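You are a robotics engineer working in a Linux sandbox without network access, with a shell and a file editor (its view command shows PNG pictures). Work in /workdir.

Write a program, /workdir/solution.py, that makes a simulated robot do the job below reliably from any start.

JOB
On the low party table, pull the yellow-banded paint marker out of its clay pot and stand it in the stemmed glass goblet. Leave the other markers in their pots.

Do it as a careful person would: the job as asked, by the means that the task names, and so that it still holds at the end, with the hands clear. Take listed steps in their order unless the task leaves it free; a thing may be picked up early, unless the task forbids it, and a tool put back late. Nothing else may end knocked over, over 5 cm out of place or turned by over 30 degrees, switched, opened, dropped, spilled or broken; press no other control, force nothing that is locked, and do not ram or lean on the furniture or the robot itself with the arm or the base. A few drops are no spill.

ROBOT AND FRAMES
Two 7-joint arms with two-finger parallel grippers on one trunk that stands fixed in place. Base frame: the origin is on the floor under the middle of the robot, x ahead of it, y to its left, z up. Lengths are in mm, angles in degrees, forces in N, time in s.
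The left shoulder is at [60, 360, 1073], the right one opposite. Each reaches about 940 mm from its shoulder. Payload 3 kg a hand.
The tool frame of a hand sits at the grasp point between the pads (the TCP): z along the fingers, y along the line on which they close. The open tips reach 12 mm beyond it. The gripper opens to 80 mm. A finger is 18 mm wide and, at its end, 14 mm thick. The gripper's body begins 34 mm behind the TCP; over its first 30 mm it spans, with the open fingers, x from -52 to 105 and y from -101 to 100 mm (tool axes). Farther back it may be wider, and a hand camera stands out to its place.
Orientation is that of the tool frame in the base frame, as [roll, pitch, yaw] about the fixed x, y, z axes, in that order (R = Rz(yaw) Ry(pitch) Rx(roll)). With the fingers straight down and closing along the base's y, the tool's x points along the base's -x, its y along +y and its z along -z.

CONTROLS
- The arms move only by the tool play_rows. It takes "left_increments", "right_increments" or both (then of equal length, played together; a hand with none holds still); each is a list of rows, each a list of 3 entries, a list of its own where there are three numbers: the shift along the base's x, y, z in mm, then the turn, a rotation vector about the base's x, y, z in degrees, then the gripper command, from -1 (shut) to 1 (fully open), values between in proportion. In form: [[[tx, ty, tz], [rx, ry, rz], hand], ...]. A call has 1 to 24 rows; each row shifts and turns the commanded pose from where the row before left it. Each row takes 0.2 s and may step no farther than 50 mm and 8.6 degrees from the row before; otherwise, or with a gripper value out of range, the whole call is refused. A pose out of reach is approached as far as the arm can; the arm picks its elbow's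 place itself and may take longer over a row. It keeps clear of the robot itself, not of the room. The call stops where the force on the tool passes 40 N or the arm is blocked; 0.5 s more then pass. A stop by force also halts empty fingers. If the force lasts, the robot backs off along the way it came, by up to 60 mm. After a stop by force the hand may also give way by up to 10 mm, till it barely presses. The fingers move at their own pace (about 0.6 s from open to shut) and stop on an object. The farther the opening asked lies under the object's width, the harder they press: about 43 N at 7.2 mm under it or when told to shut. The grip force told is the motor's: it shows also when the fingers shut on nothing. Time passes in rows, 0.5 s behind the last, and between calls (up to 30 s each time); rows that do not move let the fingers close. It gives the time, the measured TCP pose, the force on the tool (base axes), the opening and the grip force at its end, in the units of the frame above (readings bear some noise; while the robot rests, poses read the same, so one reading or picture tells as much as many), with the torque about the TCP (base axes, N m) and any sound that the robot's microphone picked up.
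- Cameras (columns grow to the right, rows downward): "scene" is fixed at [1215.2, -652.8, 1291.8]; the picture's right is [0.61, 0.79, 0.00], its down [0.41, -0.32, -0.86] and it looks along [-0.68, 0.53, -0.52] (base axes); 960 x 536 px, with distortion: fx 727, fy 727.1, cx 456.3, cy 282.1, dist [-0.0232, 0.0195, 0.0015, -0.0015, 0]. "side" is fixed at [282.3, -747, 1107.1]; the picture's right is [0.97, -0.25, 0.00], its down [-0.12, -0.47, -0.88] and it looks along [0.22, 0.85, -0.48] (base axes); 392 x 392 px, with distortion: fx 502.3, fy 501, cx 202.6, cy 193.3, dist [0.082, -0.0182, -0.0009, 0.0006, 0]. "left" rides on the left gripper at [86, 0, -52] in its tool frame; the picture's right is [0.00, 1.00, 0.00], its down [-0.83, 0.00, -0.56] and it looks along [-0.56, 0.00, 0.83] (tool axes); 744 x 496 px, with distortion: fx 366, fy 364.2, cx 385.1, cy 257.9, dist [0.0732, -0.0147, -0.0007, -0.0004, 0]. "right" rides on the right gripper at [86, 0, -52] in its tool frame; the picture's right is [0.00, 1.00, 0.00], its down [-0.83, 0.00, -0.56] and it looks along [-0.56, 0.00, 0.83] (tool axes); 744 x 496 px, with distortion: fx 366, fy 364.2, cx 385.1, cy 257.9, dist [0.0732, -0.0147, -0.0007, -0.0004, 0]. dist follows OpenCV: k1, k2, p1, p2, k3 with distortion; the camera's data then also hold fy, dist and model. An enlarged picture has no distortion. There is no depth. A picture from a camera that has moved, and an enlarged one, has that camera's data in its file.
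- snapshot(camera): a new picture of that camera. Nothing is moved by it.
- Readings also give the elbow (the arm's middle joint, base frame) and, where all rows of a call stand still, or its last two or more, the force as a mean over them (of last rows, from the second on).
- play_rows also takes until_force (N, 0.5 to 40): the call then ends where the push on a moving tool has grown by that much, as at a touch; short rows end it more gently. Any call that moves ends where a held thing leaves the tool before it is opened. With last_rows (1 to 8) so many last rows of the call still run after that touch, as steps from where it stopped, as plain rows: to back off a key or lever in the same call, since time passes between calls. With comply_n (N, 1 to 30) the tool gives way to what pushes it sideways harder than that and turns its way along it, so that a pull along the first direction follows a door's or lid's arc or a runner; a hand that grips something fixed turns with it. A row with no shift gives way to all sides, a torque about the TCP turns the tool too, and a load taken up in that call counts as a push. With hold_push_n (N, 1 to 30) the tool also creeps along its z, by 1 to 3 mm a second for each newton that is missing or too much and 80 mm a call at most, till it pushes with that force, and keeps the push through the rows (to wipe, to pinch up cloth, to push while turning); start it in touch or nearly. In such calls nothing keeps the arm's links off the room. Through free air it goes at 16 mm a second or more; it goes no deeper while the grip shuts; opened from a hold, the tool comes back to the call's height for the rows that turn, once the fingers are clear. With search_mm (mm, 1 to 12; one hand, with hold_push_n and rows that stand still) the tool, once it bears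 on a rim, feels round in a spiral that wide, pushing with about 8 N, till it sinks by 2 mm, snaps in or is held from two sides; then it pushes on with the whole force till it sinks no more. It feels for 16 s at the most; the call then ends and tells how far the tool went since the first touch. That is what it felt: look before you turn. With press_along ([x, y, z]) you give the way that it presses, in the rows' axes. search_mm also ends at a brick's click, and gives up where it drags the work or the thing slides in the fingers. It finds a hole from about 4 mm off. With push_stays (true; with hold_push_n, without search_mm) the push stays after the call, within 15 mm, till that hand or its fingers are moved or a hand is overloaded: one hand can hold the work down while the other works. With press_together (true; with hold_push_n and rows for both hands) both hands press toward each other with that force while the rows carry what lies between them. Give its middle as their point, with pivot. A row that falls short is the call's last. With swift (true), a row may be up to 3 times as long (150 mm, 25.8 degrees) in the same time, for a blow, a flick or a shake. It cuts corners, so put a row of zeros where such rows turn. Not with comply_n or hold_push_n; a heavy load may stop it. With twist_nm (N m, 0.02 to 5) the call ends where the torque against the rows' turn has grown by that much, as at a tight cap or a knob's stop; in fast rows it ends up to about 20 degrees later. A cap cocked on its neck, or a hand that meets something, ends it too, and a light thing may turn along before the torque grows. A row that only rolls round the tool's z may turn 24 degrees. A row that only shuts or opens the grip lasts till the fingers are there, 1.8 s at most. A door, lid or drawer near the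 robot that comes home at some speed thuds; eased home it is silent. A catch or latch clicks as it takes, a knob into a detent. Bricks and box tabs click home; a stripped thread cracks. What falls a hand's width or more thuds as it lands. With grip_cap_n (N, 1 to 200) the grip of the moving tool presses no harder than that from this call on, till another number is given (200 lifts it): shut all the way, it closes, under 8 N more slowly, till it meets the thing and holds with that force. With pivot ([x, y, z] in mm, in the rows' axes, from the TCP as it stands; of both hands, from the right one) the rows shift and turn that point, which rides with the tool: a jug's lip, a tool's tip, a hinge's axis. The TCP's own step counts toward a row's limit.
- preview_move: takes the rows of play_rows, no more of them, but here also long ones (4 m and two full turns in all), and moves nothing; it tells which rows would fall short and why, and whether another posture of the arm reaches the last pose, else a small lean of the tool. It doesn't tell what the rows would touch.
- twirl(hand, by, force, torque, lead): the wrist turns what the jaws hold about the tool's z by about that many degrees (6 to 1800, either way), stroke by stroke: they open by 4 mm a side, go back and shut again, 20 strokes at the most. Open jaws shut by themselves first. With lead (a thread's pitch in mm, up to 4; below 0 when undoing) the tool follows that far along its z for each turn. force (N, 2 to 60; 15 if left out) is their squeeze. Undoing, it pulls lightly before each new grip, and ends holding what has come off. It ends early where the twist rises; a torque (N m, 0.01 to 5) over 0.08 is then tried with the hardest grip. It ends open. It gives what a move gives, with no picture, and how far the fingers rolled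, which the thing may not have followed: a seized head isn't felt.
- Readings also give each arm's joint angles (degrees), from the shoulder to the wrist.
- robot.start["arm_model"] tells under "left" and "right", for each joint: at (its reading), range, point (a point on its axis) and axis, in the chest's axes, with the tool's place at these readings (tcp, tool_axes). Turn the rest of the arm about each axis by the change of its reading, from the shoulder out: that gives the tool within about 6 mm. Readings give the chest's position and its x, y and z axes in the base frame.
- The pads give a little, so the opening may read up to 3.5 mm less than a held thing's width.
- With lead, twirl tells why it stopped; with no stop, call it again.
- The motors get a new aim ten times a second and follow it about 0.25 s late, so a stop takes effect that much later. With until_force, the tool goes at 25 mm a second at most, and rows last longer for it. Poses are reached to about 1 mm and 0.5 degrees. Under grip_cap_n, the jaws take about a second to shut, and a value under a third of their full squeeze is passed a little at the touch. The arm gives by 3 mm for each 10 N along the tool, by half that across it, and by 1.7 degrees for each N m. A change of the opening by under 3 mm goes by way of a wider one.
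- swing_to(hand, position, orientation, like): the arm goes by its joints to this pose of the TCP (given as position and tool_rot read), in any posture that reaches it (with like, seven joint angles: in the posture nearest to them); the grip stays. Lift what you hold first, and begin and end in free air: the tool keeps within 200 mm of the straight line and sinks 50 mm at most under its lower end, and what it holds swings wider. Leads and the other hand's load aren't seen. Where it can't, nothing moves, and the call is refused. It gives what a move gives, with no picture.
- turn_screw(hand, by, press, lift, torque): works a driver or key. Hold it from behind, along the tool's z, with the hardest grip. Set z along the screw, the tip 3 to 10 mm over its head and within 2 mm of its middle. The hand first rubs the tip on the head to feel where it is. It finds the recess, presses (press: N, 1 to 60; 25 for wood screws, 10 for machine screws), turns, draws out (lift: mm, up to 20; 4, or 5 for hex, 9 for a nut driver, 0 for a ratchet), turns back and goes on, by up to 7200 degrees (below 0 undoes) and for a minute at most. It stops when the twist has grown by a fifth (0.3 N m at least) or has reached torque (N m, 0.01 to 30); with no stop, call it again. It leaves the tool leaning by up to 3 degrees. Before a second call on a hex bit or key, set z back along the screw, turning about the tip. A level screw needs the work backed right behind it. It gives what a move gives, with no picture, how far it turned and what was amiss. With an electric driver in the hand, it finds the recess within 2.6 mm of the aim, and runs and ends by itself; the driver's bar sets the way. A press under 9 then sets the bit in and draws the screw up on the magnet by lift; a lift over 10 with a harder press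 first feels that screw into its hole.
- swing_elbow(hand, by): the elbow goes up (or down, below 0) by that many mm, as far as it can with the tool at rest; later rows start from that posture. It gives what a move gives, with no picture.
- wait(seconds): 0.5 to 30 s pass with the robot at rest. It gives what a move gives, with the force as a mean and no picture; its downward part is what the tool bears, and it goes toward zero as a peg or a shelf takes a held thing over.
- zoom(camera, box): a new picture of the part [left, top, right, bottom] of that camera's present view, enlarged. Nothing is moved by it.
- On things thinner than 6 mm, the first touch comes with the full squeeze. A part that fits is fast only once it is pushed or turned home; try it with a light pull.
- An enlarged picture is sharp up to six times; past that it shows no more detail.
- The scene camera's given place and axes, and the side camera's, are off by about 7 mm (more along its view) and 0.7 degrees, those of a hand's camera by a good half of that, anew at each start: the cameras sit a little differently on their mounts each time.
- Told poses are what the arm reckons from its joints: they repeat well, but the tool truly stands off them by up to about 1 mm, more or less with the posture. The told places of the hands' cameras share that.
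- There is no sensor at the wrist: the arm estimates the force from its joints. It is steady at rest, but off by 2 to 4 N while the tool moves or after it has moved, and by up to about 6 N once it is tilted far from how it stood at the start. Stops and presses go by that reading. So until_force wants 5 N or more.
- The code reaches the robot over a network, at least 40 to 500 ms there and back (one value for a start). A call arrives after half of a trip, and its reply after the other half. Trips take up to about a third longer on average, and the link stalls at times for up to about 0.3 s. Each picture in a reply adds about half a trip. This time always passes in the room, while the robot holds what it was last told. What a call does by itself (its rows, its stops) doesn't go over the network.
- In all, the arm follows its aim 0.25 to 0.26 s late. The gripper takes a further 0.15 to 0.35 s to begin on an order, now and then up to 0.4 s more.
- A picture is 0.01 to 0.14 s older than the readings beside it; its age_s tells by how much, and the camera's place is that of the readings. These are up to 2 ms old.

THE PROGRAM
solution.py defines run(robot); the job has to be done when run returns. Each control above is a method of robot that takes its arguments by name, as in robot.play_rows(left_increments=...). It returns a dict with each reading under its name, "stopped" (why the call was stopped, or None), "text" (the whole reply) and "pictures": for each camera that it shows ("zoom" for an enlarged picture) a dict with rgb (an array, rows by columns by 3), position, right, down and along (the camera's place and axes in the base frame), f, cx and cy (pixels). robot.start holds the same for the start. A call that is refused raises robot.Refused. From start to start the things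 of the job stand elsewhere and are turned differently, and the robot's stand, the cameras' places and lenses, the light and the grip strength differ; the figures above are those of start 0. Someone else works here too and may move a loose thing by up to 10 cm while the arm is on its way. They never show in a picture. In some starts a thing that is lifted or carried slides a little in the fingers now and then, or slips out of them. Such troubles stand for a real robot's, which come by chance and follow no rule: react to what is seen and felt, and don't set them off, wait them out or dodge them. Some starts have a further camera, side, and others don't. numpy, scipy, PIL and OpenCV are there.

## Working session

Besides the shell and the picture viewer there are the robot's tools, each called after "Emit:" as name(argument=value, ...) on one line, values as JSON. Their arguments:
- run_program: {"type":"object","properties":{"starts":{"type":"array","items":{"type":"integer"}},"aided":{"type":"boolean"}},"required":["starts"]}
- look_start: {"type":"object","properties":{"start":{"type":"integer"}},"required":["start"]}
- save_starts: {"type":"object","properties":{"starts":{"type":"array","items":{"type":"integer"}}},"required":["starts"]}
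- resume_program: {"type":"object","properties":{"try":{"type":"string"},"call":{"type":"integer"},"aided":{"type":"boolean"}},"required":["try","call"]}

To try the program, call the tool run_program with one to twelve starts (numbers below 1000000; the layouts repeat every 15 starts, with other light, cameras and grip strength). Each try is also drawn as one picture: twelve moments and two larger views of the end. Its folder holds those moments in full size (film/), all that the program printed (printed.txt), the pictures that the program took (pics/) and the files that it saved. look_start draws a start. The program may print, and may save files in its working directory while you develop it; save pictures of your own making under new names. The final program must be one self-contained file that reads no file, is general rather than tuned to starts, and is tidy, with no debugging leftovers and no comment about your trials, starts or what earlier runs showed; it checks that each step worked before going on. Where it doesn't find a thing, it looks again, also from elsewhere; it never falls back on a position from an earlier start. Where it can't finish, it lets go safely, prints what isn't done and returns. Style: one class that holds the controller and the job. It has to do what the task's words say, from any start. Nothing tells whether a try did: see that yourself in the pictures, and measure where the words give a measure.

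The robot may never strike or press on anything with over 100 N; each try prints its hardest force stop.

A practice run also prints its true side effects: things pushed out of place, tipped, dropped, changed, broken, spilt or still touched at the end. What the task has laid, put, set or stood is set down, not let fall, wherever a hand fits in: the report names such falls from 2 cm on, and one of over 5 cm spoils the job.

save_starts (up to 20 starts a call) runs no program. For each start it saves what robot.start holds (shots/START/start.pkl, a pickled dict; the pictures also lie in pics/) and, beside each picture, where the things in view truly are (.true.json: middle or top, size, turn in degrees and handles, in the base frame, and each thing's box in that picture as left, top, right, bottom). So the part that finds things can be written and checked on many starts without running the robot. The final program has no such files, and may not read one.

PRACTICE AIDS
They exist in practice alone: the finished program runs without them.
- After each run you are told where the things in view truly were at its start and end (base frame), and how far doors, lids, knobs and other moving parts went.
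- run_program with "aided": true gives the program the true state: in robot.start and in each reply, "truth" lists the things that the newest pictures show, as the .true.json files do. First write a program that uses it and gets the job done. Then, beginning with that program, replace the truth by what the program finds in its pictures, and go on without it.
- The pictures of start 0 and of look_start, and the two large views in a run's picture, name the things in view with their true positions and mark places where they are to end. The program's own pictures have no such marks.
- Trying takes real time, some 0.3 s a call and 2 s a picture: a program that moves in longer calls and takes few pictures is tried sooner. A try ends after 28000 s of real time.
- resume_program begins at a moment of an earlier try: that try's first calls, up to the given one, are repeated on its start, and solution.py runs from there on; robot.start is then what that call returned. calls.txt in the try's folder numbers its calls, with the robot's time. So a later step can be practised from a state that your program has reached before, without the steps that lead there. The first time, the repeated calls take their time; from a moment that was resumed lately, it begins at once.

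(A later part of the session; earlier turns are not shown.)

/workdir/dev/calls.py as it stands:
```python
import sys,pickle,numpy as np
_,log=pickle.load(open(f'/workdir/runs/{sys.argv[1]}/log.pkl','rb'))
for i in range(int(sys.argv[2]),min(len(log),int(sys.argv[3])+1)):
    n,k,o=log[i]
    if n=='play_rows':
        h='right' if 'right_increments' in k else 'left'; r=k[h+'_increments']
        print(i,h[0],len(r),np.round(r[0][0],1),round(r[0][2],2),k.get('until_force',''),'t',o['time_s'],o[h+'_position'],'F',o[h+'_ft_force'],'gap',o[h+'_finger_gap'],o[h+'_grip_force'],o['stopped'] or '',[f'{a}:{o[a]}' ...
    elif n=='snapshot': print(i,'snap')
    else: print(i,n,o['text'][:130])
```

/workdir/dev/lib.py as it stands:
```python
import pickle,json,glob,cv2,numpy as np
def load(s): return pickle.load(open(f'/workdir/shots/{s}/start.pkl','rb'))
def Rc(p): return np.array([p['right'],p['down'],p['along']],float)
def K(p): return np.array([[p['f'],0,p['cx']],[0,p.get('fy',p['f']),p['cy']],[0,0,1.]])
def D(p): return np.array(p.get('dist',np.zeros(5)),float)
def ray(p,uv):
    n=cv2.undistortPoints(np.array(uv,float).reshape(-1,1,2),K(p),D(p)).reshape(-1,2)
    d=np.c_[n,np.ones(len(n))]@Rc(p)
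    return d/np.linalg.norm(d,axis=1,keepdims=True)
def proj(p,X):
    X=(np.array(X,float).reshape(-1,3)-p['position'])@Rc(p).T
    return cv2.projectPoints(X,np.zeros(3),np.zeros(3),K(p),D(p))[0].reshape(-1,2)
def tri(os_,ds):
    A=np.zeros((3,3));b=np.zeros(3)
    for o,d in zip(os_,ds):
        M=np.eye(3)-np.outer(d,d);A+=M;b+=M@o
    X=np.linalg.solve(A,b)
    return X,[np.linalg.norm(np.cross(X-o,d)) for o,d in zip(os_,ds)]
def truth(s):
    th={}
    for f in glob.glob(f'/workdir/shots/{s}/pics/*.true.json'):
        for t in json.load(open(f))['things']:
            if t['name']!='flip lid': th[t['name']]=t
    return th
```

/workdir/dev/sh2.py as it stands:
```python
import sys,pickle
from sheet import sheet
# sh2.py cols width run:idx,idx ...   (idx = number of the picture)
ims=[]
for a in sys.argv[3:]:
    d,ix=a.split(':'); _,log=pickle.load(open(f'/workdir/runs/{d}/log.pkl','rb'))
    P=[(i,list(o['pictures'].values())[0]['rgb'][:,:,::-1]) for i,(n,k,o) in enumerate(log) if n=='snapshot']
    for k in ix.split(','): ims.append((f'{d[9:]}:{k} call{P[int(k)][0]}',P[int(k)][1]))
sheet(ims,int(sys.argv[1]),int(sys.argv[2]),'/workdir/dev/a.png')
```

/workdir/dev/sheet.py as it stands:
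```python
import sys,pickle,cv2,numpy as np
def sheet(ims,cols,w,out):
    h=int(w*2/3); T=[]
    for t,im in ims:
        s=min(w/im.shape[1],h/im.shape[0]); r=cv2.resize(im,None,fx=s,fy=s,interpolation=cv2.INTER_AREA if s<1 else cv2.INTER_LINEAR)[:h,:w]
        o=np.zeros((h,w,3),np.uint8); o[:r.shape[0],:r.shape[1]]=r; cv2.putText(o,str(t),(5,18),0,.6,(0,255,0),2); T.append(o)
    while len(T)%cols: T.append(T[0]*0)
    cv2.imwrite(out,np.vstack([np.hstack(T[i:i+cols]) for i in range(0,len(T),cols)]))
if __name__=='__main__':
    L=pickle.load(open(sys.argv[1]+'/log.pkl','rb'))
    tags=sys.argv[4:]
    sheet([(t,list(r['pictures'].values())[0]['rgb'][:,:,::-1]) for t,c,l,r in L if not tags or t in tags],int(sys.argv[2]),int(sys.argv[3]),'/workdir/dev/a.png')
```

Emit:
run_program(starts=[100,203,317,428,549,664])

```text
start 100: the program ran to its end; ended at 138 s after 97 calls; force stops 0; side effects: none; picture: runs/008_start100/film.png
truly, at the start (base frame, mm): yellow-banded paint marker middle [461.0, -65.0, 474.0], turned 89.0 degrees; glass goblet middle [606.0, 93.0, 490.0], turned -171.0 degrees; flip lid middle [525.0, 303.0, 548.0], turned to -0.0 degrees (shut 0.0, open 150.0); flip lid middle [524.0, 341.0, 548.0], turned to -0.0 degrees (shut 0.0, open 150.0); flip lid middle [490.0, 289.0, 548.0], turned to -0.0 degrees (shut 0.0, open 150.0); flip lid middle [551.0, 369.0, 548.0], turned to -0.0 degrees (shut 0.0, open 150.0); flip lid middle [473.0, 257.0, 548.0], turned to -0.0 degrees (shut 0.0, open 150.0); flip lid middle [483.0, 344.0, 548.0], turned to -0.0 degrees (shut 0.0, open 150.0); flip lid middle [510.0, 380.0, 548.0], turned to -0.0 degrees (shut 0.0, open 150.0); flip lid middle [540.0, 407.0, 548.0],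 turned to -0.0 degrees (shut 0.0, open 150.0); flip lid middle [457.0, 318.0, 548.0], turned to -0.0 degrees (shut 0.0, open 150.0); flip lid middle [437.0, 261.0, 548.0], turned to -0.0 degrees (shut 0.0, open 150.0); flip lid middle [429.0, 297.0, 548.0], turned to -0.0 degrees (shut 0.0, open 150.0); flip lid middle [474.0, 392.0, 548.0], turned to -0.0 degrees (shut 0.0, open 150.0); flip lid middle [501.0, 416.0, 548.0], turned to -0.0 degrees (shut 0.0, open 150.0); flip lid middle [442.0, 363.0, 548.0], turned to -0.0 degrees (shut 0.0, open 150.0)
truly, at the end (base frame, mm): yellow-banded paint marker middle [605.0, 85.0, 532.0], turned 30.0 degrees; glass goblet middle [606.0, 93.0, 490.0], turned -171.0 degrees; carnation posy middle [408.0, 643.0, 603.0], turned 90.0 degrees; flip lid middle [474.0, 392.0, 548.0], turned to -0.0 degrees (shut 0.0, open 150.0); flip lid middle [501.0, 416.0, 548.0], turned to -0.0 degrees (shut 0.0, open 150.0); flip lid middle [447.0, 412.0, 548.0], turned to -0.0 degrees (shut 0.0, open 150.0); flip lid middle [510.0, 380.0, 548.0], turned to -0.0 degrees (shut 0.0, open 150.0); flip lid middle [471.0, 440.0, 548.0], turned to -0.0 degrees (shut 0.0, open 150.0); glass bud vase middle [386.0, 1.0, 526.0], turned 90.0 degrees; flip lid middle [442.0, 363.0, 548.0], turned to -0.0 degrees (shut 0.0, open 150.0); flip lid middle [483.0, 344.0, 548.0], turned to -0.0 degrees (shut 0.0, open 150.0); flip lid middle [540.0, 407.0, 548.0], turned to -0.0 degrees (shut 0.0, open 150.0); flip lid middle [523.0, 453.0, 548.0], turned to -0.0 degrees (shut 0.0, open 150.0); flip lid middle [416.0, 426.0, 548.0], turned to -0.0 degrees (shut 0.0, open 150.0); flip lid middle [433.0, 456.0, 548.0], turned to -0.0 degrees (shut 0.0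, open 150.0); flip lid middle [524.0, 341.0, 548.0], turned to -0.0 degrees (shut 0.0, open 150.0)
truly, parts that move: flip lid turns from 0 (shut) to 150 (open) degrees: -0 at the start, -0 to -0 on the way, -0 at the end; flip lid turns from 0 (shut) to 150 (open) degrees: -0 at the start, -0 to -0 on the way, -0 at the end; flip lid turns from 0 (shut) to 150 (open) degrees: -0 at the start, -0 to -0 on the way, -0 at the end; flip lid turns from 0 (shut) to 150 (open) degrees: -0 at the start, -0 to -0 on the way, -0 at the end; flip lid turns from 0 (shut) to 150 (open) degrees: -0 at the start, -0 to -0 on the way, -0 at the end; flip lid turns from 0 (shut) to 150 (open) degrees: -0 at the start, -0 to -0 on the way, -0 at the end; flip lid turns from 0 (shut) to 150 (open) degrees: -0 at the start, -0 to -0 on the way, -0 at the end; flip lid turns from 0 (shut) to 150 (open) degrees: -0 at the start, -0 to -0 on the way, -0 at the end
Setback: the marker is not seen in the fingers.
The yellow-banded marker stands in the goblet.

start 203: the program ran to its end; ended at 102 s after 69 calls; force stops 0; side effects: none; picture: runs/008_start203/film.png
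truly, at the start (base frame, mm): yellow-banded paint marker middle [461.0, -65.0, 474.0], turned 89.0 degrees; glass goblet middle [583.0, 114.0, 490.0], turned 172.0 degrees; flip lid middle [525.0, 303.0, 548.0], turned to -0.0 degrees (shut 0.0, open 150.0); flip lid middle [473.0, 257.0, 548.0], turned to -0.0 degrees (shut 0.0, open 150.0); flip lid middle [490.0, 289.0, 548.0], turned to -0.0 degrees (shut 0.0, open 150.0); flip lid middle [524.0, 341.0, 548.0], turned to -0.0 degrees (shut 0.0, open 150.0); flip lid middle [437.0, 261.0, 548.0], turned to -0.0 degrees (shut 0.0, open 150.0); flip lid middle [457.0, 318.0, 548.0], turned to -0.0 degrees (shut 0.0, open 150.0); flip lid middle [483.0, 344.0, 548.0], turned to -0.0 degrees (shut 0.0, open 150.0); flip lid middle [551.0, 369.0, 548.0], turned to -0.0 degrees (shut 0.0, open 150.0); flip lid middle [428.0, 297.0, 548.0], turned to -0.0 degrees (shut 0.0, open 150.0); flip lid middle [400.0, 255.0, 548.0], turned to -0.0 degrees (shut 0.0, open 150.0); flip lid middle [510.0, 380.0, 548.0], turned to -0.0 degrees (shut 0.0, open 150.0); flip lid middle [442.0, 363.0, 548.0], turned to -0.0 degrees (shut 0.0, open 150.0); flip lid middle [540.0, 408.0, 548.0], turned to -0.0 degrees (shut 0.0, open 150.0); flip lid middle [386.0, 286.0, 548.0], turned to -0.0 degrees (shut 0.0, open 150.0)
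truly, at the end (base frame, mm): yellow-banded paint marker middle [590.0, 110.0, 532.0], turned 73.0 degrees; glass goblet middle [583.0, 114.0, 490.0], turned 172.0 degrees; carnation posy middle [407.0, 643.0, 603.0], turned 90.0 degrees; flip lid middle [474.0, 392.0, 548.0], turned to -0.0 degrees (shut 0.0, open 150.0); flip lid middle [500.0, 417.0, 548.0], turned to -0.0 degrees (shut 0.0, open 150.0); flip lid middle [447.0, 413.0, 548.0], turned to -0.0 degrees (shut 0.0, open 150.0); flip lid middle [510.0, 380.0, 548.0], turned to -0.0 degrees (shut 0.0, open 150.0); flip lid middle [471.0, 440.0, 548.0], turned to -0.0 degrees (shut 0.0, open 150.0); glass bud vase middle [386.0, 1.0, 526.0], turned 90.0 degrees; flip lid middle [442.0, 363.0, 548.0], turned to -0.0 degrees (shut 0.0, open 150.0); flip lid middle [483.0, 344.0, 548.0], turned to -0.0 degrees (shut 0.0, open 150.0); flip lid middle [540.0, 408.0, 548.0], turned to -0.0 degrees (shut 0.0, open 150.0); flip lid middle [523.0, 453.0, 548.0], turned to -0.0 degrees (shut 0.0, open 150.0); flip lid middle [416.0, 426.0, 548.0], turned to -0.0 degrees (shut 0.0, open 150.0); flip lid middle [433.0, 456.0, 548.0], turned to -0.0 degrees (shut 0.0, open 150.0); flip lid middle [524.0, 341.0, 548.0], turned to -0.0 degrees (shut 0.0, open 150.0)
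truly, parts that move: flip lid turns from 0 (shut) to 150 (open) degrees: -0 at the start, -0 to -0 on the way, -0 at the end; flip lid turns from 0 (shut) to 150 (open) degrees: -0 at the start, -0 to -0 on the way, -0 at the end; flip lid turns from 0 (shut) to 150 (open) degrees: -0 at the start, -0 to -0 on the way, -0 at the end; flip lid turns from 0 (shut) to 150 (open) degrees: -0 at the start, -0 to -0 on the way, -0 at the end; flip lid turns from 0 (shut) to 150 (open) degrees: -0 at the start, -0 to -0 on the way, -0 at the end; flip lid turns from 0 (shut) to 150 (open) degrees: -0 at the start, -0 to -0 on the way, -0 at the end; flip lid turns from 0 (shut) to 150 (open) degrees: -0 at the start, -0 to -0 on the way, -0 at the end; flip lid turns from 0 (shut) to 150 (open) degrees: -0 at the start, -0 to -0 on the way, -0 at the end
The yellow-banded marker stands in the goblet.

start 317: the program ran to its end; ended at 95 s after 69 calls; force stops 0; side effects: none; picture: runs/008_start317/film.png
truly, at the start (base frame, mm): yellow-banded paint marker middle [511.0, -115.0, 474.0], turned 89.0 degrees; glass goblet middle [621.0, 52.0, 490.0], turned 5.0 degrees; flip lid middle [523.0, 207.0, 548.0], turned to -0.0 degrees (shut 0.0, open 150.0); flip lid middle [487.0, 211.0, 548.0], turned to -0.0 degrees (shut 0.0, open 150.0); flip lid middle [540.0, 239.0, 548.0], turned to -0.0 degrees (shut 0.0, open 150.0); flip lid middle [575.0, 253.0, 548.0], turned to -0.0 degrees (shut 0.0, open 150.0); flip lid middle [450.0, 205.0, 548.0], turned to -0.0 degrees (shut 0.0, open 150.0); flip lid middle [479.0, 247.0, 548.0], turned to -0.0 degrees (shut 0.0, open 150.0); flip lid middle [507.0, 268.0, 548.0], turned to -0.0 degrees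 (shut 0.0, open 150.0); flip lid middle [436.0, 235.0, 548.0], turned to -0.0 degrees (shut 0.0, open 150.0); flip lid middle [574.0, 291.0, 548.0], turned to -0.0 degrees (shut 0.0, open 150.0); flip lid middle [533.0, 294.0, 548.0], turned to -0.0 degrees (shut 0.0, open 150.0); flip lid middle [448.0, 267.0, 548.0], turned to -0.0 degrees (shut 0.0, open 150.0); flip lid middle [402.0, 238.0, 548.0], turned to -0.0 degrees (shut 0.0, open 150.0); flip lid middle [492.0, 313.0, 548.0], turned to -0.0 degrees (shut 0.0, open 150.0); flip lid middle [601.0, 319.0, 548.0], turned to -0.0 degrees (shut 0.0, open 150.0)
truly, at the end (base frame, mm): yellow-banded paint marker middle [613.0, 56.0, 532.0], turned 76.0 degrees; glass goblet middle [621.0, 52.0, 490.0], turned 5.0 degrees; carnation posy middle [458.0, 593.0, 603.0], turned 90.0 degrees; flip lid middle [483.0, 406.0, 548.0], turned to -0.0 degrees (shut 0.0, open 150.0); flip lid middle [466.0, 376.0, 548.0], turned to -0.0 degrees (shut 0.0, open 150.0); glass bud vase middle [436.0, -49.0, 526.0], turned 90.0 degrees; flip lid middle [459.0, 434.0, 548.0], turned to -0.0 degrees (shut 0.0, open 150.0); flip lid middle [497.0, 362.0, 548.0], turned to -0.0 degrees (shut 0.0, open 150.0); flip lid middle [492.0, 440.0, 548.0], turned to -0.0 degrees (shut 0.0, open 150.0); flip lid middle [521.0, 390.0, 548.0], turned to -0.0 degrees (shut 0.0, open 150.0); flip lid middle [434.0, 386.0, 548.0], turned to -0.0 degrees (shut 0.0, open 150.0); flip lid middle [428.0, 419.0, 548.0], turned to -0.0 degrees (shut 0.0, open 150.0); flip lid middle [525.0, 434.0, 548.0], turned to -0.0 degrees (shut 0.0, open 150.0); flip lid middle [524.0, 342.0, 548.0], turned to -0.0 degrees (shut 0.0, open 150.0); flip lid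 middle [416.0, 357.0, 548.0], turned to -0.0 degrees (shut 0.0, open 150.0); flip lid middle [551.0, 366.0, 548.0], turned to -0.0 degrees (shut 0.0, open 150.0)
truly, parts that move: flip lid turns from 0 (shut) to 150 (open) degrees: -0 at the start, -0 to -0 on the way, -0 at the end; flip lid turns from 0 (shut) to 150 (open) degrees: -0 at the start, -0 to -0 on the way, -0 at the end; flip lid turns from 0 (shut) to 150 (open) degrees: -0 at the start, -0 to -0 on the way, -0 at the end; flip lid turns from 0 (shut) to 150 (open) degrees: -0 at the start, -0 to -0 on the way, -0 at the end; flip lid turns from 0 (shut) to 150 (open) degrees: -0 at the start, -0 to -0 on the way, -0 at the end; flip lid turns from 0 (shut) to 150 (open) degrees: -0 at the start, -0 to -0 on the way, -0 at the end; flip lid turns from 0 (shut) to 150 (open) degrees: -0 at the start, -0 to -0 on the way, -0 at the end; flip lid turns from 0 (shut) to 150 (open) degrees: -0 at the start, -0 to -0 on the way, -0 at the end
The yellow-banded marker stands in the goblet.

start 428: the program ran to its end; ended at 117 s after 69 calls; force stops 0; side effects: none; picture: runs/008_start428/film.png
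truly, at the start (base frame, mm): yellow-banded paint marker middle [461.0, -65.0, 474.0], turned 89.0 degrees; glass goblet middle [583.0, 114.0, 490.0], turned 172.0 degrees; flip lid middle [525.0, 303.0, 548.0], turned to -0.0 degrees (shut 0.0, open 150.0); flip lid middle [524.0, 341.0, 548.0], turned to -0.0 degrees (shut 0.0, open 150.0); flip lid middle [551.0, 369.0, 548.0], turned to -0.0 degrees (shut 0.0, open 150.0); flip lid middle [490.0, 289.0, 548.0], turned to -0.0 degrees (shut 0.0, open 150.0); flip lid middle [473.0, 257.0, 548.0], turned to -0.0 degrees (shut 0.0, open 150.0); flip lid middle [483.0, 344.0, 548.0], turned to -0.0 degrees (shut 0.0, open 150.0); flip lid middle [510.0, 380.0, 548.0], turned to -0.0 degrees (shut 0.0, open 150.0); flip lid middle [540.0, 407.0, 548.0], turned to -0.0 degrees (shut 0.0, open 150.0); flip lid middle [457.0, 318.0, 548.0], turned to -0.0 degrees (shut 0.0, open 150.0); flip lid middle [437.0, 261.0, 548.0], turned to -0.0 degrees (shut 0.0, open 150.0); flip lid middle [501.0, 416.0, 548.0], turned to -0.0 degrees (shut 0.0, open 150.0); flip lid middle [474.0, 392.0, 548.0], turned to -0.0 degrees (shut 0.0, open 150.0); flip lid middle [429.0, 297.0, 548.0], turned to -0.0 degrees (shut 0.0, open 150.0); flip lid middle [442.0, 363.0, 548.0], turned to -0.0 degrees (shut 0.0, open 150.0)
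truly, at the end (base frame, mm): yellow-banded paint marker middle [588.0, 102.0, 532.0], turned 20.0 degrees; glass goblet middle [583.0, 113.0, 490.0], turned 172.0 degrees; carnation posy middle [408.0, 643.0, 603.0], turned 90.0 degrees; flip lid middle [474.0, 392.0, 548.0], turned to -0.0 degrees (shut 0.0, open 150.0); flip lid middle [501.0, 416.0, 548.0], turned to -0.0 degrees (shut 0.0, open 150.0); flip lid middle [510.0, 380.0, 548.0], turned to -0.0 degrees (shut 0.0, open 150.0); flip lid middle [447.0, 412.0, 548.0], turned to -0.0 degrees (shut 0.0, open 150.0); flip lid middle [471.0, 440.0, 548.0], turned to -0.0 degrees (shut 0.0, open 150.0); glass bud vase middle [386.0, 1.0, 526.0], turned 90.0 degrees; flip lid middle [442.0, 363.0, 548.0], turned to -0.0 degrees (shut 0.0, open 150.0); flip lid middle [483.0, 344.0, 548.0], turned to -0.0 degrees (shut 0.0, open 150.0); flip lid middle [540.0, 407.0, 548.0], turned to -0.0 degrees (shut 0.0, open 150.0); flip lid middle [523.0, 453.0, 548.0], turned to -0.0 degrees (shut 0.0, open 150.0); flip lid middle [416.0, 426.0, 548.0], turned to -0.0 degrees (shut 0.0, open 150.0); flip lid middle [524.0, 341.0, 548.0], turned to -0.0 degrees (shut 0.0, open 150.0); flip lid middle [433.0, 456.0, 548.0], turned to -0.0 degrees (shut 0.0, open 150.0)
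truly, parts that move: flip lid turns from 0 (shut) to 150 (open) degrees: -0 at the start, -0 to -0 on the way, -0 at the end; flip lid turns from 0 (shut) to 150 (open) degrees: -0 at the start, -0 to -0 on the way, -0 at the end; flip lid turns from 0 (shut) to 150 (open) degrees: -0 at the start, -0 to -0 on the way, -0 at the end; flip lid turns from 0 (shut) to 150 (open) degrees: -0 at the start, -0 to -0 on the way, -0 at the end; flip lid turns from 0 (shut) to 150 (open) degrees: -0 at the start, -0 to -0 on the way, -0 at the end; flip lid turns from 0 (shut) to 150 (open) degrees: -0 at the start, -0 to -0 on the way, -0 at the end; flip lid turns from 0 (shut) to 150 (open) degrees: -0 at the start, -0 to -0 on the way, -0 at the end; flip lid turns from 0 (shut) to 150 (open) degrees: -0 at the start, -0 to -0 on the way, -0 at the end
The yellow-banded marker stands in the goblet.

start 549: the program ran to its end; ended at 91 s after 69 calls; force stops 0; side effects: none; picture: runs/008_start549/film.png
truly, at the start (base frame, mm): yellow-banded paint marker middle [511.0, -115.0, 474.0], turned 89.0 degrees; glass goblet middle [643.0, 4.0, 490.0], turned 131.0 degrees; flip lid middle [523.0, 207.0, 548.0], turned to -0.0 degrees (shut 0.0, open 150.0); flip lid middle [487.0, 211.0, 548.0], turned to -0.0 degrees (shut 0.0, open 150.0); flip lid middle [450.0, 205.0, 548.0], turned to -0.0 degrees (shut 0.0, open 150.0); flip lid middle [540.0, 239.0, 548.0], turned to -0.0 degrees (shut 0.0, open 150.0); flip lid middle [479.0, 247.0, 548.0], turned to -0.0 degrees (shut 0.0, open 150.0); flip lid middle [436.0, 235.0, 548.0], turned to -0.0 degrees (shut 0.0, open 150.0); flip lid middle [575.0, 253.0, 548.0], turned to -0.0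 degrees (shut 0.0, open 150.0); flip lid middle [507.0, 268.0, 548.0], turned to -0.0 degrees (shut 0.0, open 150.0); blue-banded paint marker middle [537.0, -191.0, 474.0], turned 88.0 degrees; teal-banded paint marker middle [511.0, -193.0, 474.0], turned 91.0 degrees; flip lid middle [402.0, 238.0, 548.0], turned to -0.0 degrees (shut 0.0, open 150.0); flip lid middle [448.0, 267.0, 548.0], turned to -0.0 degrees (shut 0.0, open 150.0); orange-banded paint marker middle [554.0, -177.0, 475.0], turned 89.0 degrees; flip lid middle [533.0, 294.0, 548.0], turned to -0.0 degrees (shut 0.0, open 150.0)
truly, at the end (base frame, mm): yellow-banded paint marker middle [642.0, 4.0, 532.0], turned 80.0 degrees; glass goblet middle [643.0, 4.0, 490.0], turned 131.0 degrees; carnation posy middle [458.0, 593.0, 603.0], turned 90.0 degrees; flip lid middle [483.0, 406.0, 548.0], turned to -0.0 degrees (shut 0.0, open 150.0); flip lid middle [466.0, 376.0, 548.0], turned to -0.0 degrees (shut 0.0, open 150.0); flip lid middle [459.0, 434.0, 548.0], turned to -0.0 degrees (shut 0.0, open 150.0); flip lid middle [497.0, 362.0, 548.0], turned to -0.0 degrees (shut 0.0, open 150.0); flip lid middle [492.0, 440.0, 548.0], turned to -0.0 degrees (shut 0.0, open 150.0); flip lid middle [521.0, 390.0, 548.0], turned to -0.0 degrees (shut 0.0, open 150.0); flip lid middle [434.0, 386.0, 548.0], turned to -0.0 degrees (shut 0.0, open 150.0); flip lid middle [428.0, 419.0, 548.0], turned to -0.0 degrees (shut 0.0, open 150.0); flip lid middle [525.0, 434.0, 548.0], turned to -0.0 degrees (shut 0.0, open 150.0); glass bud vase middle [436.0, -49.0, 526.0], turned 90.0 degrees; flip lid middle [524.0, 342.0, 548.0], turned to -0.0 degrees (shut 0.0, open 150.0); flip lid middle [416.0, 357.0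, 548.0], turned to -0.0 degrees (shut 0.0, open 150.0); flip lid middle [551.0, 366.0, 548.0], turned to -0.0 degrees (shut 0.0, open 150.0)
truly, parts that move: flip lid turns from 0 (shut) to 150 (open) degrees: -0 at the start, -0 to -0 on the way, -0 at the end; flip lid turns from 0 (shut) to 150 (open) degrees: -0 at the start, -0 to -0 on the way, -0 at the end; flip lid turns from 0 (shut) to 150 (open) degrees: -0 at the start, -0 to -0 on the way, -0 at the end; flip lid turns from 0 (shut) to 150 (open) degrees: -0 at the start, -0 to -0 on the way, -0 at the end; flip lid turns from 0 (shut) to 150 (open) degrees: -0 at the start, -0 to -0 on the way, -0 at the end; flip lid turns from 0 (shut) to 150 (open) degrees: -0 at the start, -0 to -0 on the way, -0 at the end; flip lid turns from 0 (shut) to 150 (open) degrees: -0 at the start, -0 to -0 on the way, -0 at the end; flip lid turns from 0 (shut) to 150 (open) degrees: -0 at the start, -0 to -0 on the way, -0 at the end
The yellow-banded marker stands in the goblet.

start 664: the program ran to its end; ended at 95 s after 69 calls; force stops 0; side effects: none; picture: runs/008_start664/film.png
truly, at the start (base frame, mm): yellow-banded paint marker middle [461.0, -115.0, 474.0], turned 89.0 degrees; glass goblet middle [591.0, -6.0, 490.0], turned -94.0 degrees; flip lid middle [473.0, 207.0, 548.0], turned to -0.0 degrees (shut 0.0, open 150.0); flip lid middle [525.0, 253.0, 548.0], turned to -0.0 degrees (shut 0.0, open 150.0); flip lid middle [490.0, 239.0, 548.0], turned to -0.0 degrees (shut 0.0, open 150.0); flip lid middle [437.0, 211.0, 548.0], turned to -0.0 degrees (shut 0.0, open 150.0); flip lid middle [524.0, 291.0, 548.0], turned to -0.0 degrees (shut 0.0, open 150.0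); flip lid middle [457.0, 268.0, 548.0], turned to -0.0 degrees (shut 0.0, open 150.0); flip lid middle [483.0, 294.0, 548.0], turned to -0.0 degrees (shut 0.0, open 150.0); flip lid middle [429.0, 247.0, 548.0], turned to -0.0 degrees (shut 0.0, open 150.0); flip lid middle [400.0, 205.0, 548.0], turned to -0.0 degrees (shut 0.0, open 150.0); flip lid middle [551.0, 319.0, 548.0], turned to -0.0 degrees (shut 0.0, open 150.0); flip lid middle [510.0, 330.0, 548.0], turned to -0.0 degrees (shut 0.0, open 150.0); flip lid middle [386.0, 236.0, 548.0], turned to -0.0 degrees (shut 0.0, open 150.0); flip lid middle [442.0, 313.0, 548.0], turned to -0.0 degrees (shut 0.0, open 150.0); flip lid middle [398.0, 268.0, 548.0], turned to -0.0 degrees (shut 0.0, open 150.0)
truly, at the end (base frame, mm): yellow-banded paint marker middle [574.0, -7.0, 531.0], turned 88.0 degrees; glass goblet middle [591.0, -6.0, 490.0], turned -94.0 degrees; carnation posy middle [407.0, 593.0, 603.0], turned 90.0 degrees; flip lid middle [471.0, 390.0, 548.0], turned to -0.0 degrees (shut 0.0, open 150.0); flip lid middle [475.0, 434.0, 548.0], turned to -0.0 degrees (shut 0.0, open 150.0); flip lid middle [500.0, 367.0, 548.0], turned to -0.0 degrees (shut 0.0, open 150.0); flip lid middle [523.0, 403.0, 548.0], turned to -0.0 degrees (shut 0.0, open 150.0); flip lid middle [433.0, 406.0, 548.0], turned to -0.0 degrees (shut 0.0, open 150.0); flip lid middle [447.0, 363.0, 548.0], turned to -0.0 degrees (shut 0.0, open 150.0); flip lid middle [442.0, 441.0, 548.0], turned to -0.0 degrees (shut 0.0, open 150.0); flip lid middle [474.0, 342.0, 548.0], turned to -0.0 degrees (shut 0.0, open 150.0); glass bud vase middle [386.0, -49.0, 526.0], turned 90.0 degrees; flip lid middle [416.0, 376.0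, 548.0], turned to -0.0 degrees (shut 0.0, open 150.0); flip lid middle [540.0, 358.0, 548.0], turned to -0.0 degrees (shut 0.0, open 150.0); flip lid middle [510.0, 330.0, 548.0], turned to -0.0 degrees (shut 0.0, open 150.0); flip lid middle [408.0, 434.0, 548.0], turned to -0.0 degrees (shut 0.0, open 150.0)
truly, parts that move: flip lid turns from 0 (shut) to 150 (open) degrees: -0 at the start, -0 to -0 on the way, -0 at the end; flip lid turns from 0 (shut) to 150 (open) degrees: -0 at the start, -0 to -0 on the way, -0 at the end; flip lid turns from 0 (shut) to 150 (open) degrees: -0 at the start, -0 to -0 on the way, -0 at the end; flip lid turns from 0 (shut) to 150 (open) degrees: -0 at the start, -0 to -0 on the way, -0 at the end; flip lid turns from 0 (shut) to 150 (open) degrees: -0 at the start, -0 to -0 on the way, -0 at the end; flip lid turns from 0 (shut) to 150 (open) degrees: -0 at the start, -0 to -0 on the way, -0 at the end; flip lid turns from 0 (shut) to 150 (open) degrees: -0 at the start, -0 to -0 on the way, -0 at the end; flip lid turns from 0 (shut) to 150 (open) degrees: -0 at the start, -0 to -0 on the way, -0 at the end
The yellow-banded marker stands in the goblet.
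```

```bash
cd /workdir/dev; cut -c1-150 ../runs/008_start100/notes.txt; for s in 203 317 428 549 664; do echo $s; grep -E "plan_grasp|check_|feel" ../runs/008_start$s/notes.txt | cut -d' ' -f3- | cut -c1-110; done; python3 calls.py 008_start100 30 42
```

```text
23 t=16.0 find_rim [606.77, 92.48, 579.65]
23 t=16.0 find_marker ([457.6, -49.41, 537.48], [0.08, -0.23, -0.97], [0.54, 0.62, 0.53, 0.39, 0.42, 0.44])
25 t=16.0 plan_standing (300, [-0.26, 0.45, -0.86])
25 t=16.0 plan_grasp (array([35]), array([ True]), (350, [-0.51, -0.18, -0.84]))
30 t=42.0 aim_at_marker ([457.29, -48.69, 542.17], [0.08, -0.23, -0.97], [0.52, 0.6, 0.47, 0.38, 0.42, 0.43, 0.6])
32 t=44.1 aim_at_marker ([459.73, -48.84, 542.29], [0.02, -0.22, -0.97], [0.54, 0.55])
35 t=51.2 pick [459.9, -51.31, 531.57]
36 t=51.2 check_hold (([-5.39, -0.06, -7.9], [0.57, -0.0, 0.82], 0), 11.7)
37 t=51.2 plan_standing (300, [-0.31, 0.54, -0.78])
37 t=51.2 carrying_height 735.79
40 t=55.7 check_hold (([-6.14, -0.04, -7.49], [0.59, -0.0, 0.81], 0), 11.7)
40 t=55.7 check_goblet [606.37, 93.07, 579.65]
44 t=65.0 feel_down (False, [610.0, 87.2, 616.5])
64 t=81.0 find_rim [606.92, 92.59, 579.48]
65 t=81.0 check_hold (([-10.43, -0.18, -2.65], [0.65, 0.0, 0.76], 0), 10.5)
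66 t=81.0 plan_standing (270, [0.0, 0.59, -0.8])
66 t=81.0 carrying_height 736.83
68 t=97.9 check_hold (([-9.29, -0.07, -4.24], [0.58, -0.0, 0.82], 0), 10.5)
68 t=97.9 check_goblet [606.98, 94.17, 579.48]
72 t=107.1 feel_down (False, [606.6, 86.5, 616.0])
73 t=107.1 check_hold (([-10.11, -0.05, -3.25], [0.54, -0.0, 0.84], 0), 10.5)
74 t=111.1 feel_down (True, [605.7, 82.3, 591.2])
96 t=130.4 find_rim [607.12, 92.48, 578.5]
96 t=130.4 find_marker ([606.55, 84.73, 597.77], [0.01, 0.01, -1.0], [0.49, 0.32, 0.34, 0.41, 0.46, 0.47])
203
plan_grasp (array([30]), array([ True]), (323, [-0.35, 0.06, -0.93]))
check_hold (([-5.14, -0.21, -9.8], [0.48, 0.0, 0.88], 0), 10.4)
check_hold (([-9.14, 0.01, -6.1], [0.53, -0.0, 0.85], 0), 10.4)
check_goblet [583.39, 112.56, 577.07]
feel_down (False, [587.6, 108.2, 611.9])
check_hold (([-7.58, -2.18, -5.9], [0.46, 0.04, 0.89], 0), 10.4)
feel_down (True, [593.9, 104.3, 587.9])
317
plan_grasp (array([30]), array([ True]), (323, [-0.35, 0.06, -0.93]))
check_hold (([-8.34, -0.27, -6.47], [0.53, 0.0, 0.85], 0), 10.4)
check_hold (([-16.51, -0.16, -2.46], [0.73, 0.0, 0.68], 0), 10.4)
check_goblet [620.35, 52.05, 578.08]
feel_down (False, [598.2, 75.1, 606.0])
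check_hold (([-14.13, 1.93, -0.41], [0.58, -0.04, 0.82], 0), 10.4)
feel_down (True, [608.9, 60.5, 589.0])
428
plan_grasp (array([35]), array([ True]), (1, [-0.5, -0.28, -0.82]))
check_hold (([-10.25, -0.02, -4.68], [0.65, -0.01, 0.76], 0), 11.5)
check_hold (([-9.71, -0.03, -5.11], [0.64, -0.01, 0.77], 0), 11.5)
check_goblet [583.7, 113.63, 580.87]
feel_down (False, [582.5, 116.3, 615.7])
check_hold (([-5.85, -0.03, -7.54], [0.52, -0.01, 0.85], 0), 11.5)
feel_down (True, [586.7, 106.2, 589.8])
549
plan_grasp (array([20]), array([ True]), (305, [-0.13, 0.05, -0.99]))
check_hold (([-2.46, -0.32, -9.69], [0.33, 0.01, 0.94], 0), 11.9)
check_hold (([-3.49, -0.31, -8.76], [0.34, 0.01, 0.94], 0), 11.9)
check_goblet [641.42, 5.63, 577.9]
feel_down (False, [646.6, -0.4, 611.9])
check_hold (([-4.87, -0.2, -8.17], [0.37, 0.0, 0.93], 0), 11.9)
feel_down (True, [644.8, 0.0, 589.0])
664
plan_grasp (array([30]), array([ True]), (342, [-0.42, -0.12, -0.9]))
check_hold (([-7.23, 0.23, -6.89], [0.52, -0.0, 0.86], 0), 11.5)
check_hold (([-6.8, 0.2, -7.13], [0.51, -0.0, 0.86], 0), 11.5)
check_goblet [589.58, -5.18, 578.42]
feel_down (False, [585.4, -4.3, 614.2])
check_hold (([-7.57, 2.31, -5.9], [0.51, -0.04, 0.86], 0), 11.5)
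feel_down (True, [586.1, -6.6, 590.7])
30 r 4 [-12.4  -4.3 -18.8] -0.2  t 44.1 [481.0, -43.8, 569.8] F [-0.5, 0.2, 4.1] gap 32.4 0.1  
31 snap
32 r 9 [-2.3 -0.8 -4.2] -0.2 7 t 46.9 [459.5, -51.0, 531.7] F [0.5, 1.3, 3.2] gap 32.4 0.0  
33 r 1 [0. 0. 0.] -1.0  t 48.1 [459.6, -51.1, 531.9] F [1.1, 0.0, 1.7] gap 11.7 25.8  
34 r 12 [ 0.   0.  14.6] -1.0  t 51.2 [459.5, -50.8, 707.4] F [1.0, 1.7, 2.1] gap 11.7 25.7  
35 snap
36 preview_move every row is in reach
37 r 2 [ 0.   0.  14.2] -1.0  t 53.0 [460.3, -51.3, 735.7] F [2.4, 0.1, 0.8] gap 11.7 25.8  
38 r 10 [15.1 13.6  0. ] -1.0  t 55.7 [610.5, 85.1, 735.8] F [2.4, 0.4, 2.4] gap 11.7 26.5  
39 snap
40 r 5 [0. 0. 0.] -1.0  t 57.8 [610.6, 85.0, 735.6] F [3.6, -2.4, 4.3] gap 11.7 25.7  
41 r 1 [-0.8  1.8  0.2] -1.0  t 58.6 [610.3, 86.8, 735.4] F [2.3, -2.4, 3.2] gap 11.7 26.3  
42 r 24 [-0.   0.  -4.8] -1.0 5 t 64.1 [610.0, 86.9, 620.4] F [2.6, -2.3, 5.1] gap 11.3 26.2  
```

```bash
cd /workdir/dev; python3 sh2.py 3 480 008_start100:6,7,8,9,10 008_start428:8,9,10,13
```

```text
(no output)
```

View /workdir/dev/a.png

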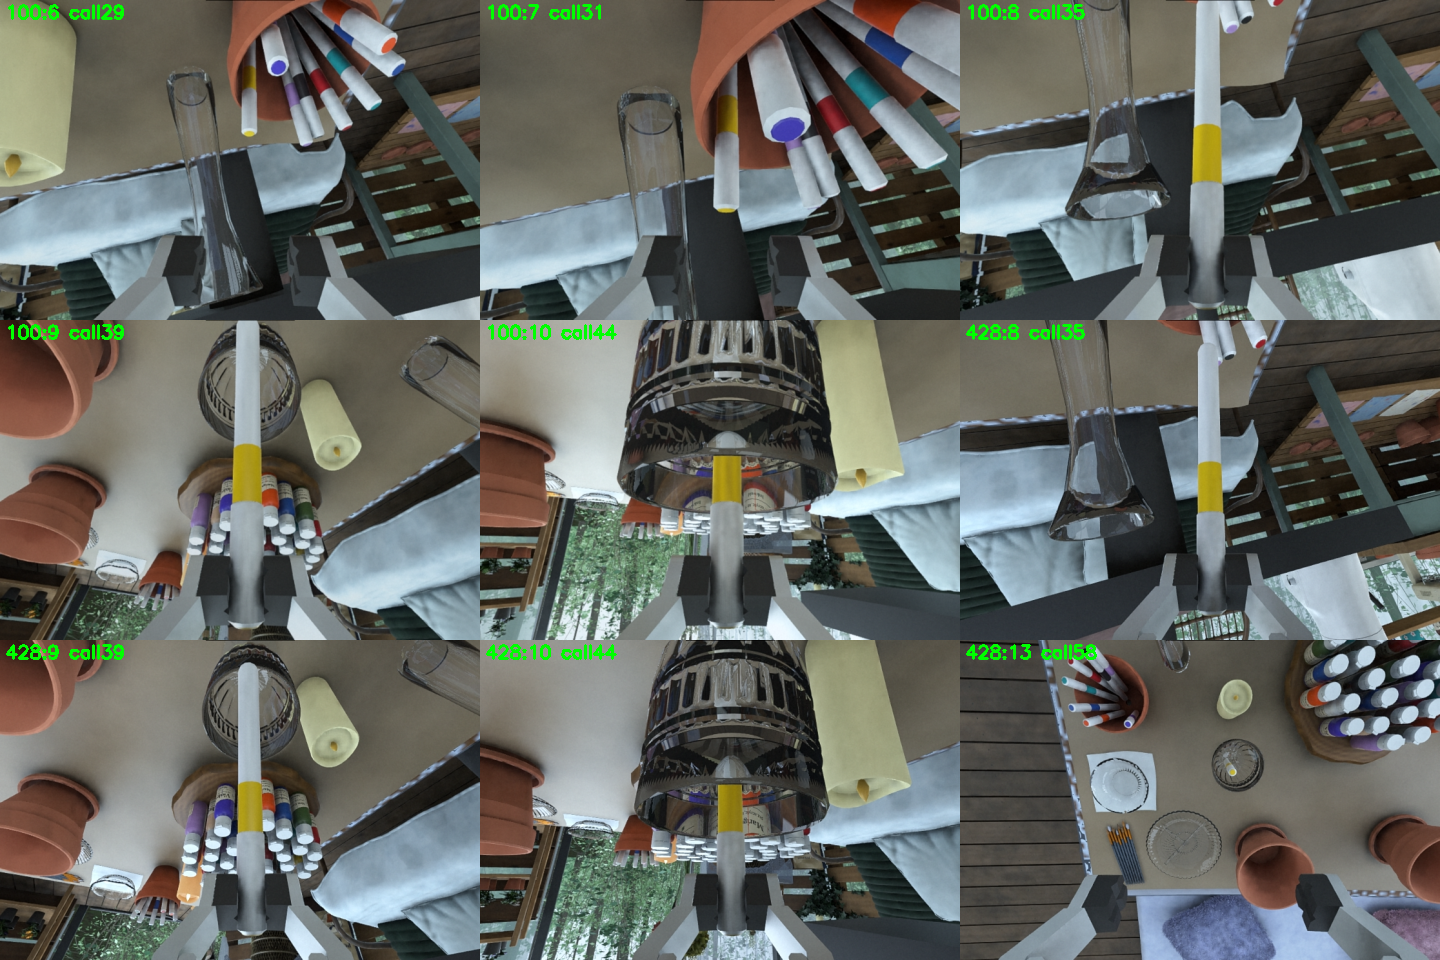

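```bash
cd /workdir/dev; cat > t10.py <<'EOF'
from lib import *
from scipy.spatial.transform import Rotation as Ro
from sheet import sheet
c=[]
for s in range(20):
    S=load(s)
    for cam in ('scene','side'):
        if cam not in S['pictures']: continue
        p=S['pictures'][cam]
        for h in ('left','right'):
            R=Ro.from_euler('xyz',S[h+'_tool_rot'],degrees=True); X=S[h+'_position']+R.apply([92,0,-64]); d=X-p['position']; n=np.linalg.norm(d)
            uv=proj(p,X)[0]; H,W=p['rgb'].shape[:2]
            if 30<uv[0]<W-30 and 30<uv[1]<H-30 and d@p['along']>0: c.append((abs(d@R.apply([0,1,0]))/n,p['f']/n,s,cam,h))
c=[x for x in c if x[0]>0.8]; c.sort(key=lambda x:-x[0]*x[0]*x[1]); ims=[]
for a,sc,s,cam,h in c[:6]:
    S=load(s); p=S['pictures'][cam]; R=Ro.from_euler('xyz',S[h+'_tool_rot'],degrees=True)
    x,z=np.meshgrid(np.arange(-70,140,.4),np.arange(-130,20,.4)); X=S[h+'_position']+R.apply(np.c_[x.ravel(),0*x.ravel(),z.ravel()])
    im=cv2.remap(p['rgb'][:,:,::-1],proj(p,X).reshape(*x.shape,2).astype(np.float32),None,cv2.INTER_CUBIC)
    im=(255*(im/255.)**.6).astype(np.uint8)
    f=lambda x,z:(int((x+70)/.4),int((z+130)/.4))
    cv2.rectangle(im,f(74,-84),f(110,-46),(0,0,255)); cv2.rectangle(im,f(-52,-84),f(-21,-44),(0,0,255)); cv2.circle(im,f(86,-52),3,(0,255,0)); cv2.circle(im,f(0,0),3,(0,255,0))
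    ims.append((f'{s} {cam} {h} {a:.2f}',im))
sheet(ims,3,525,'a.png')
EOF
python3 t10.py
```

```text
(no output)
```

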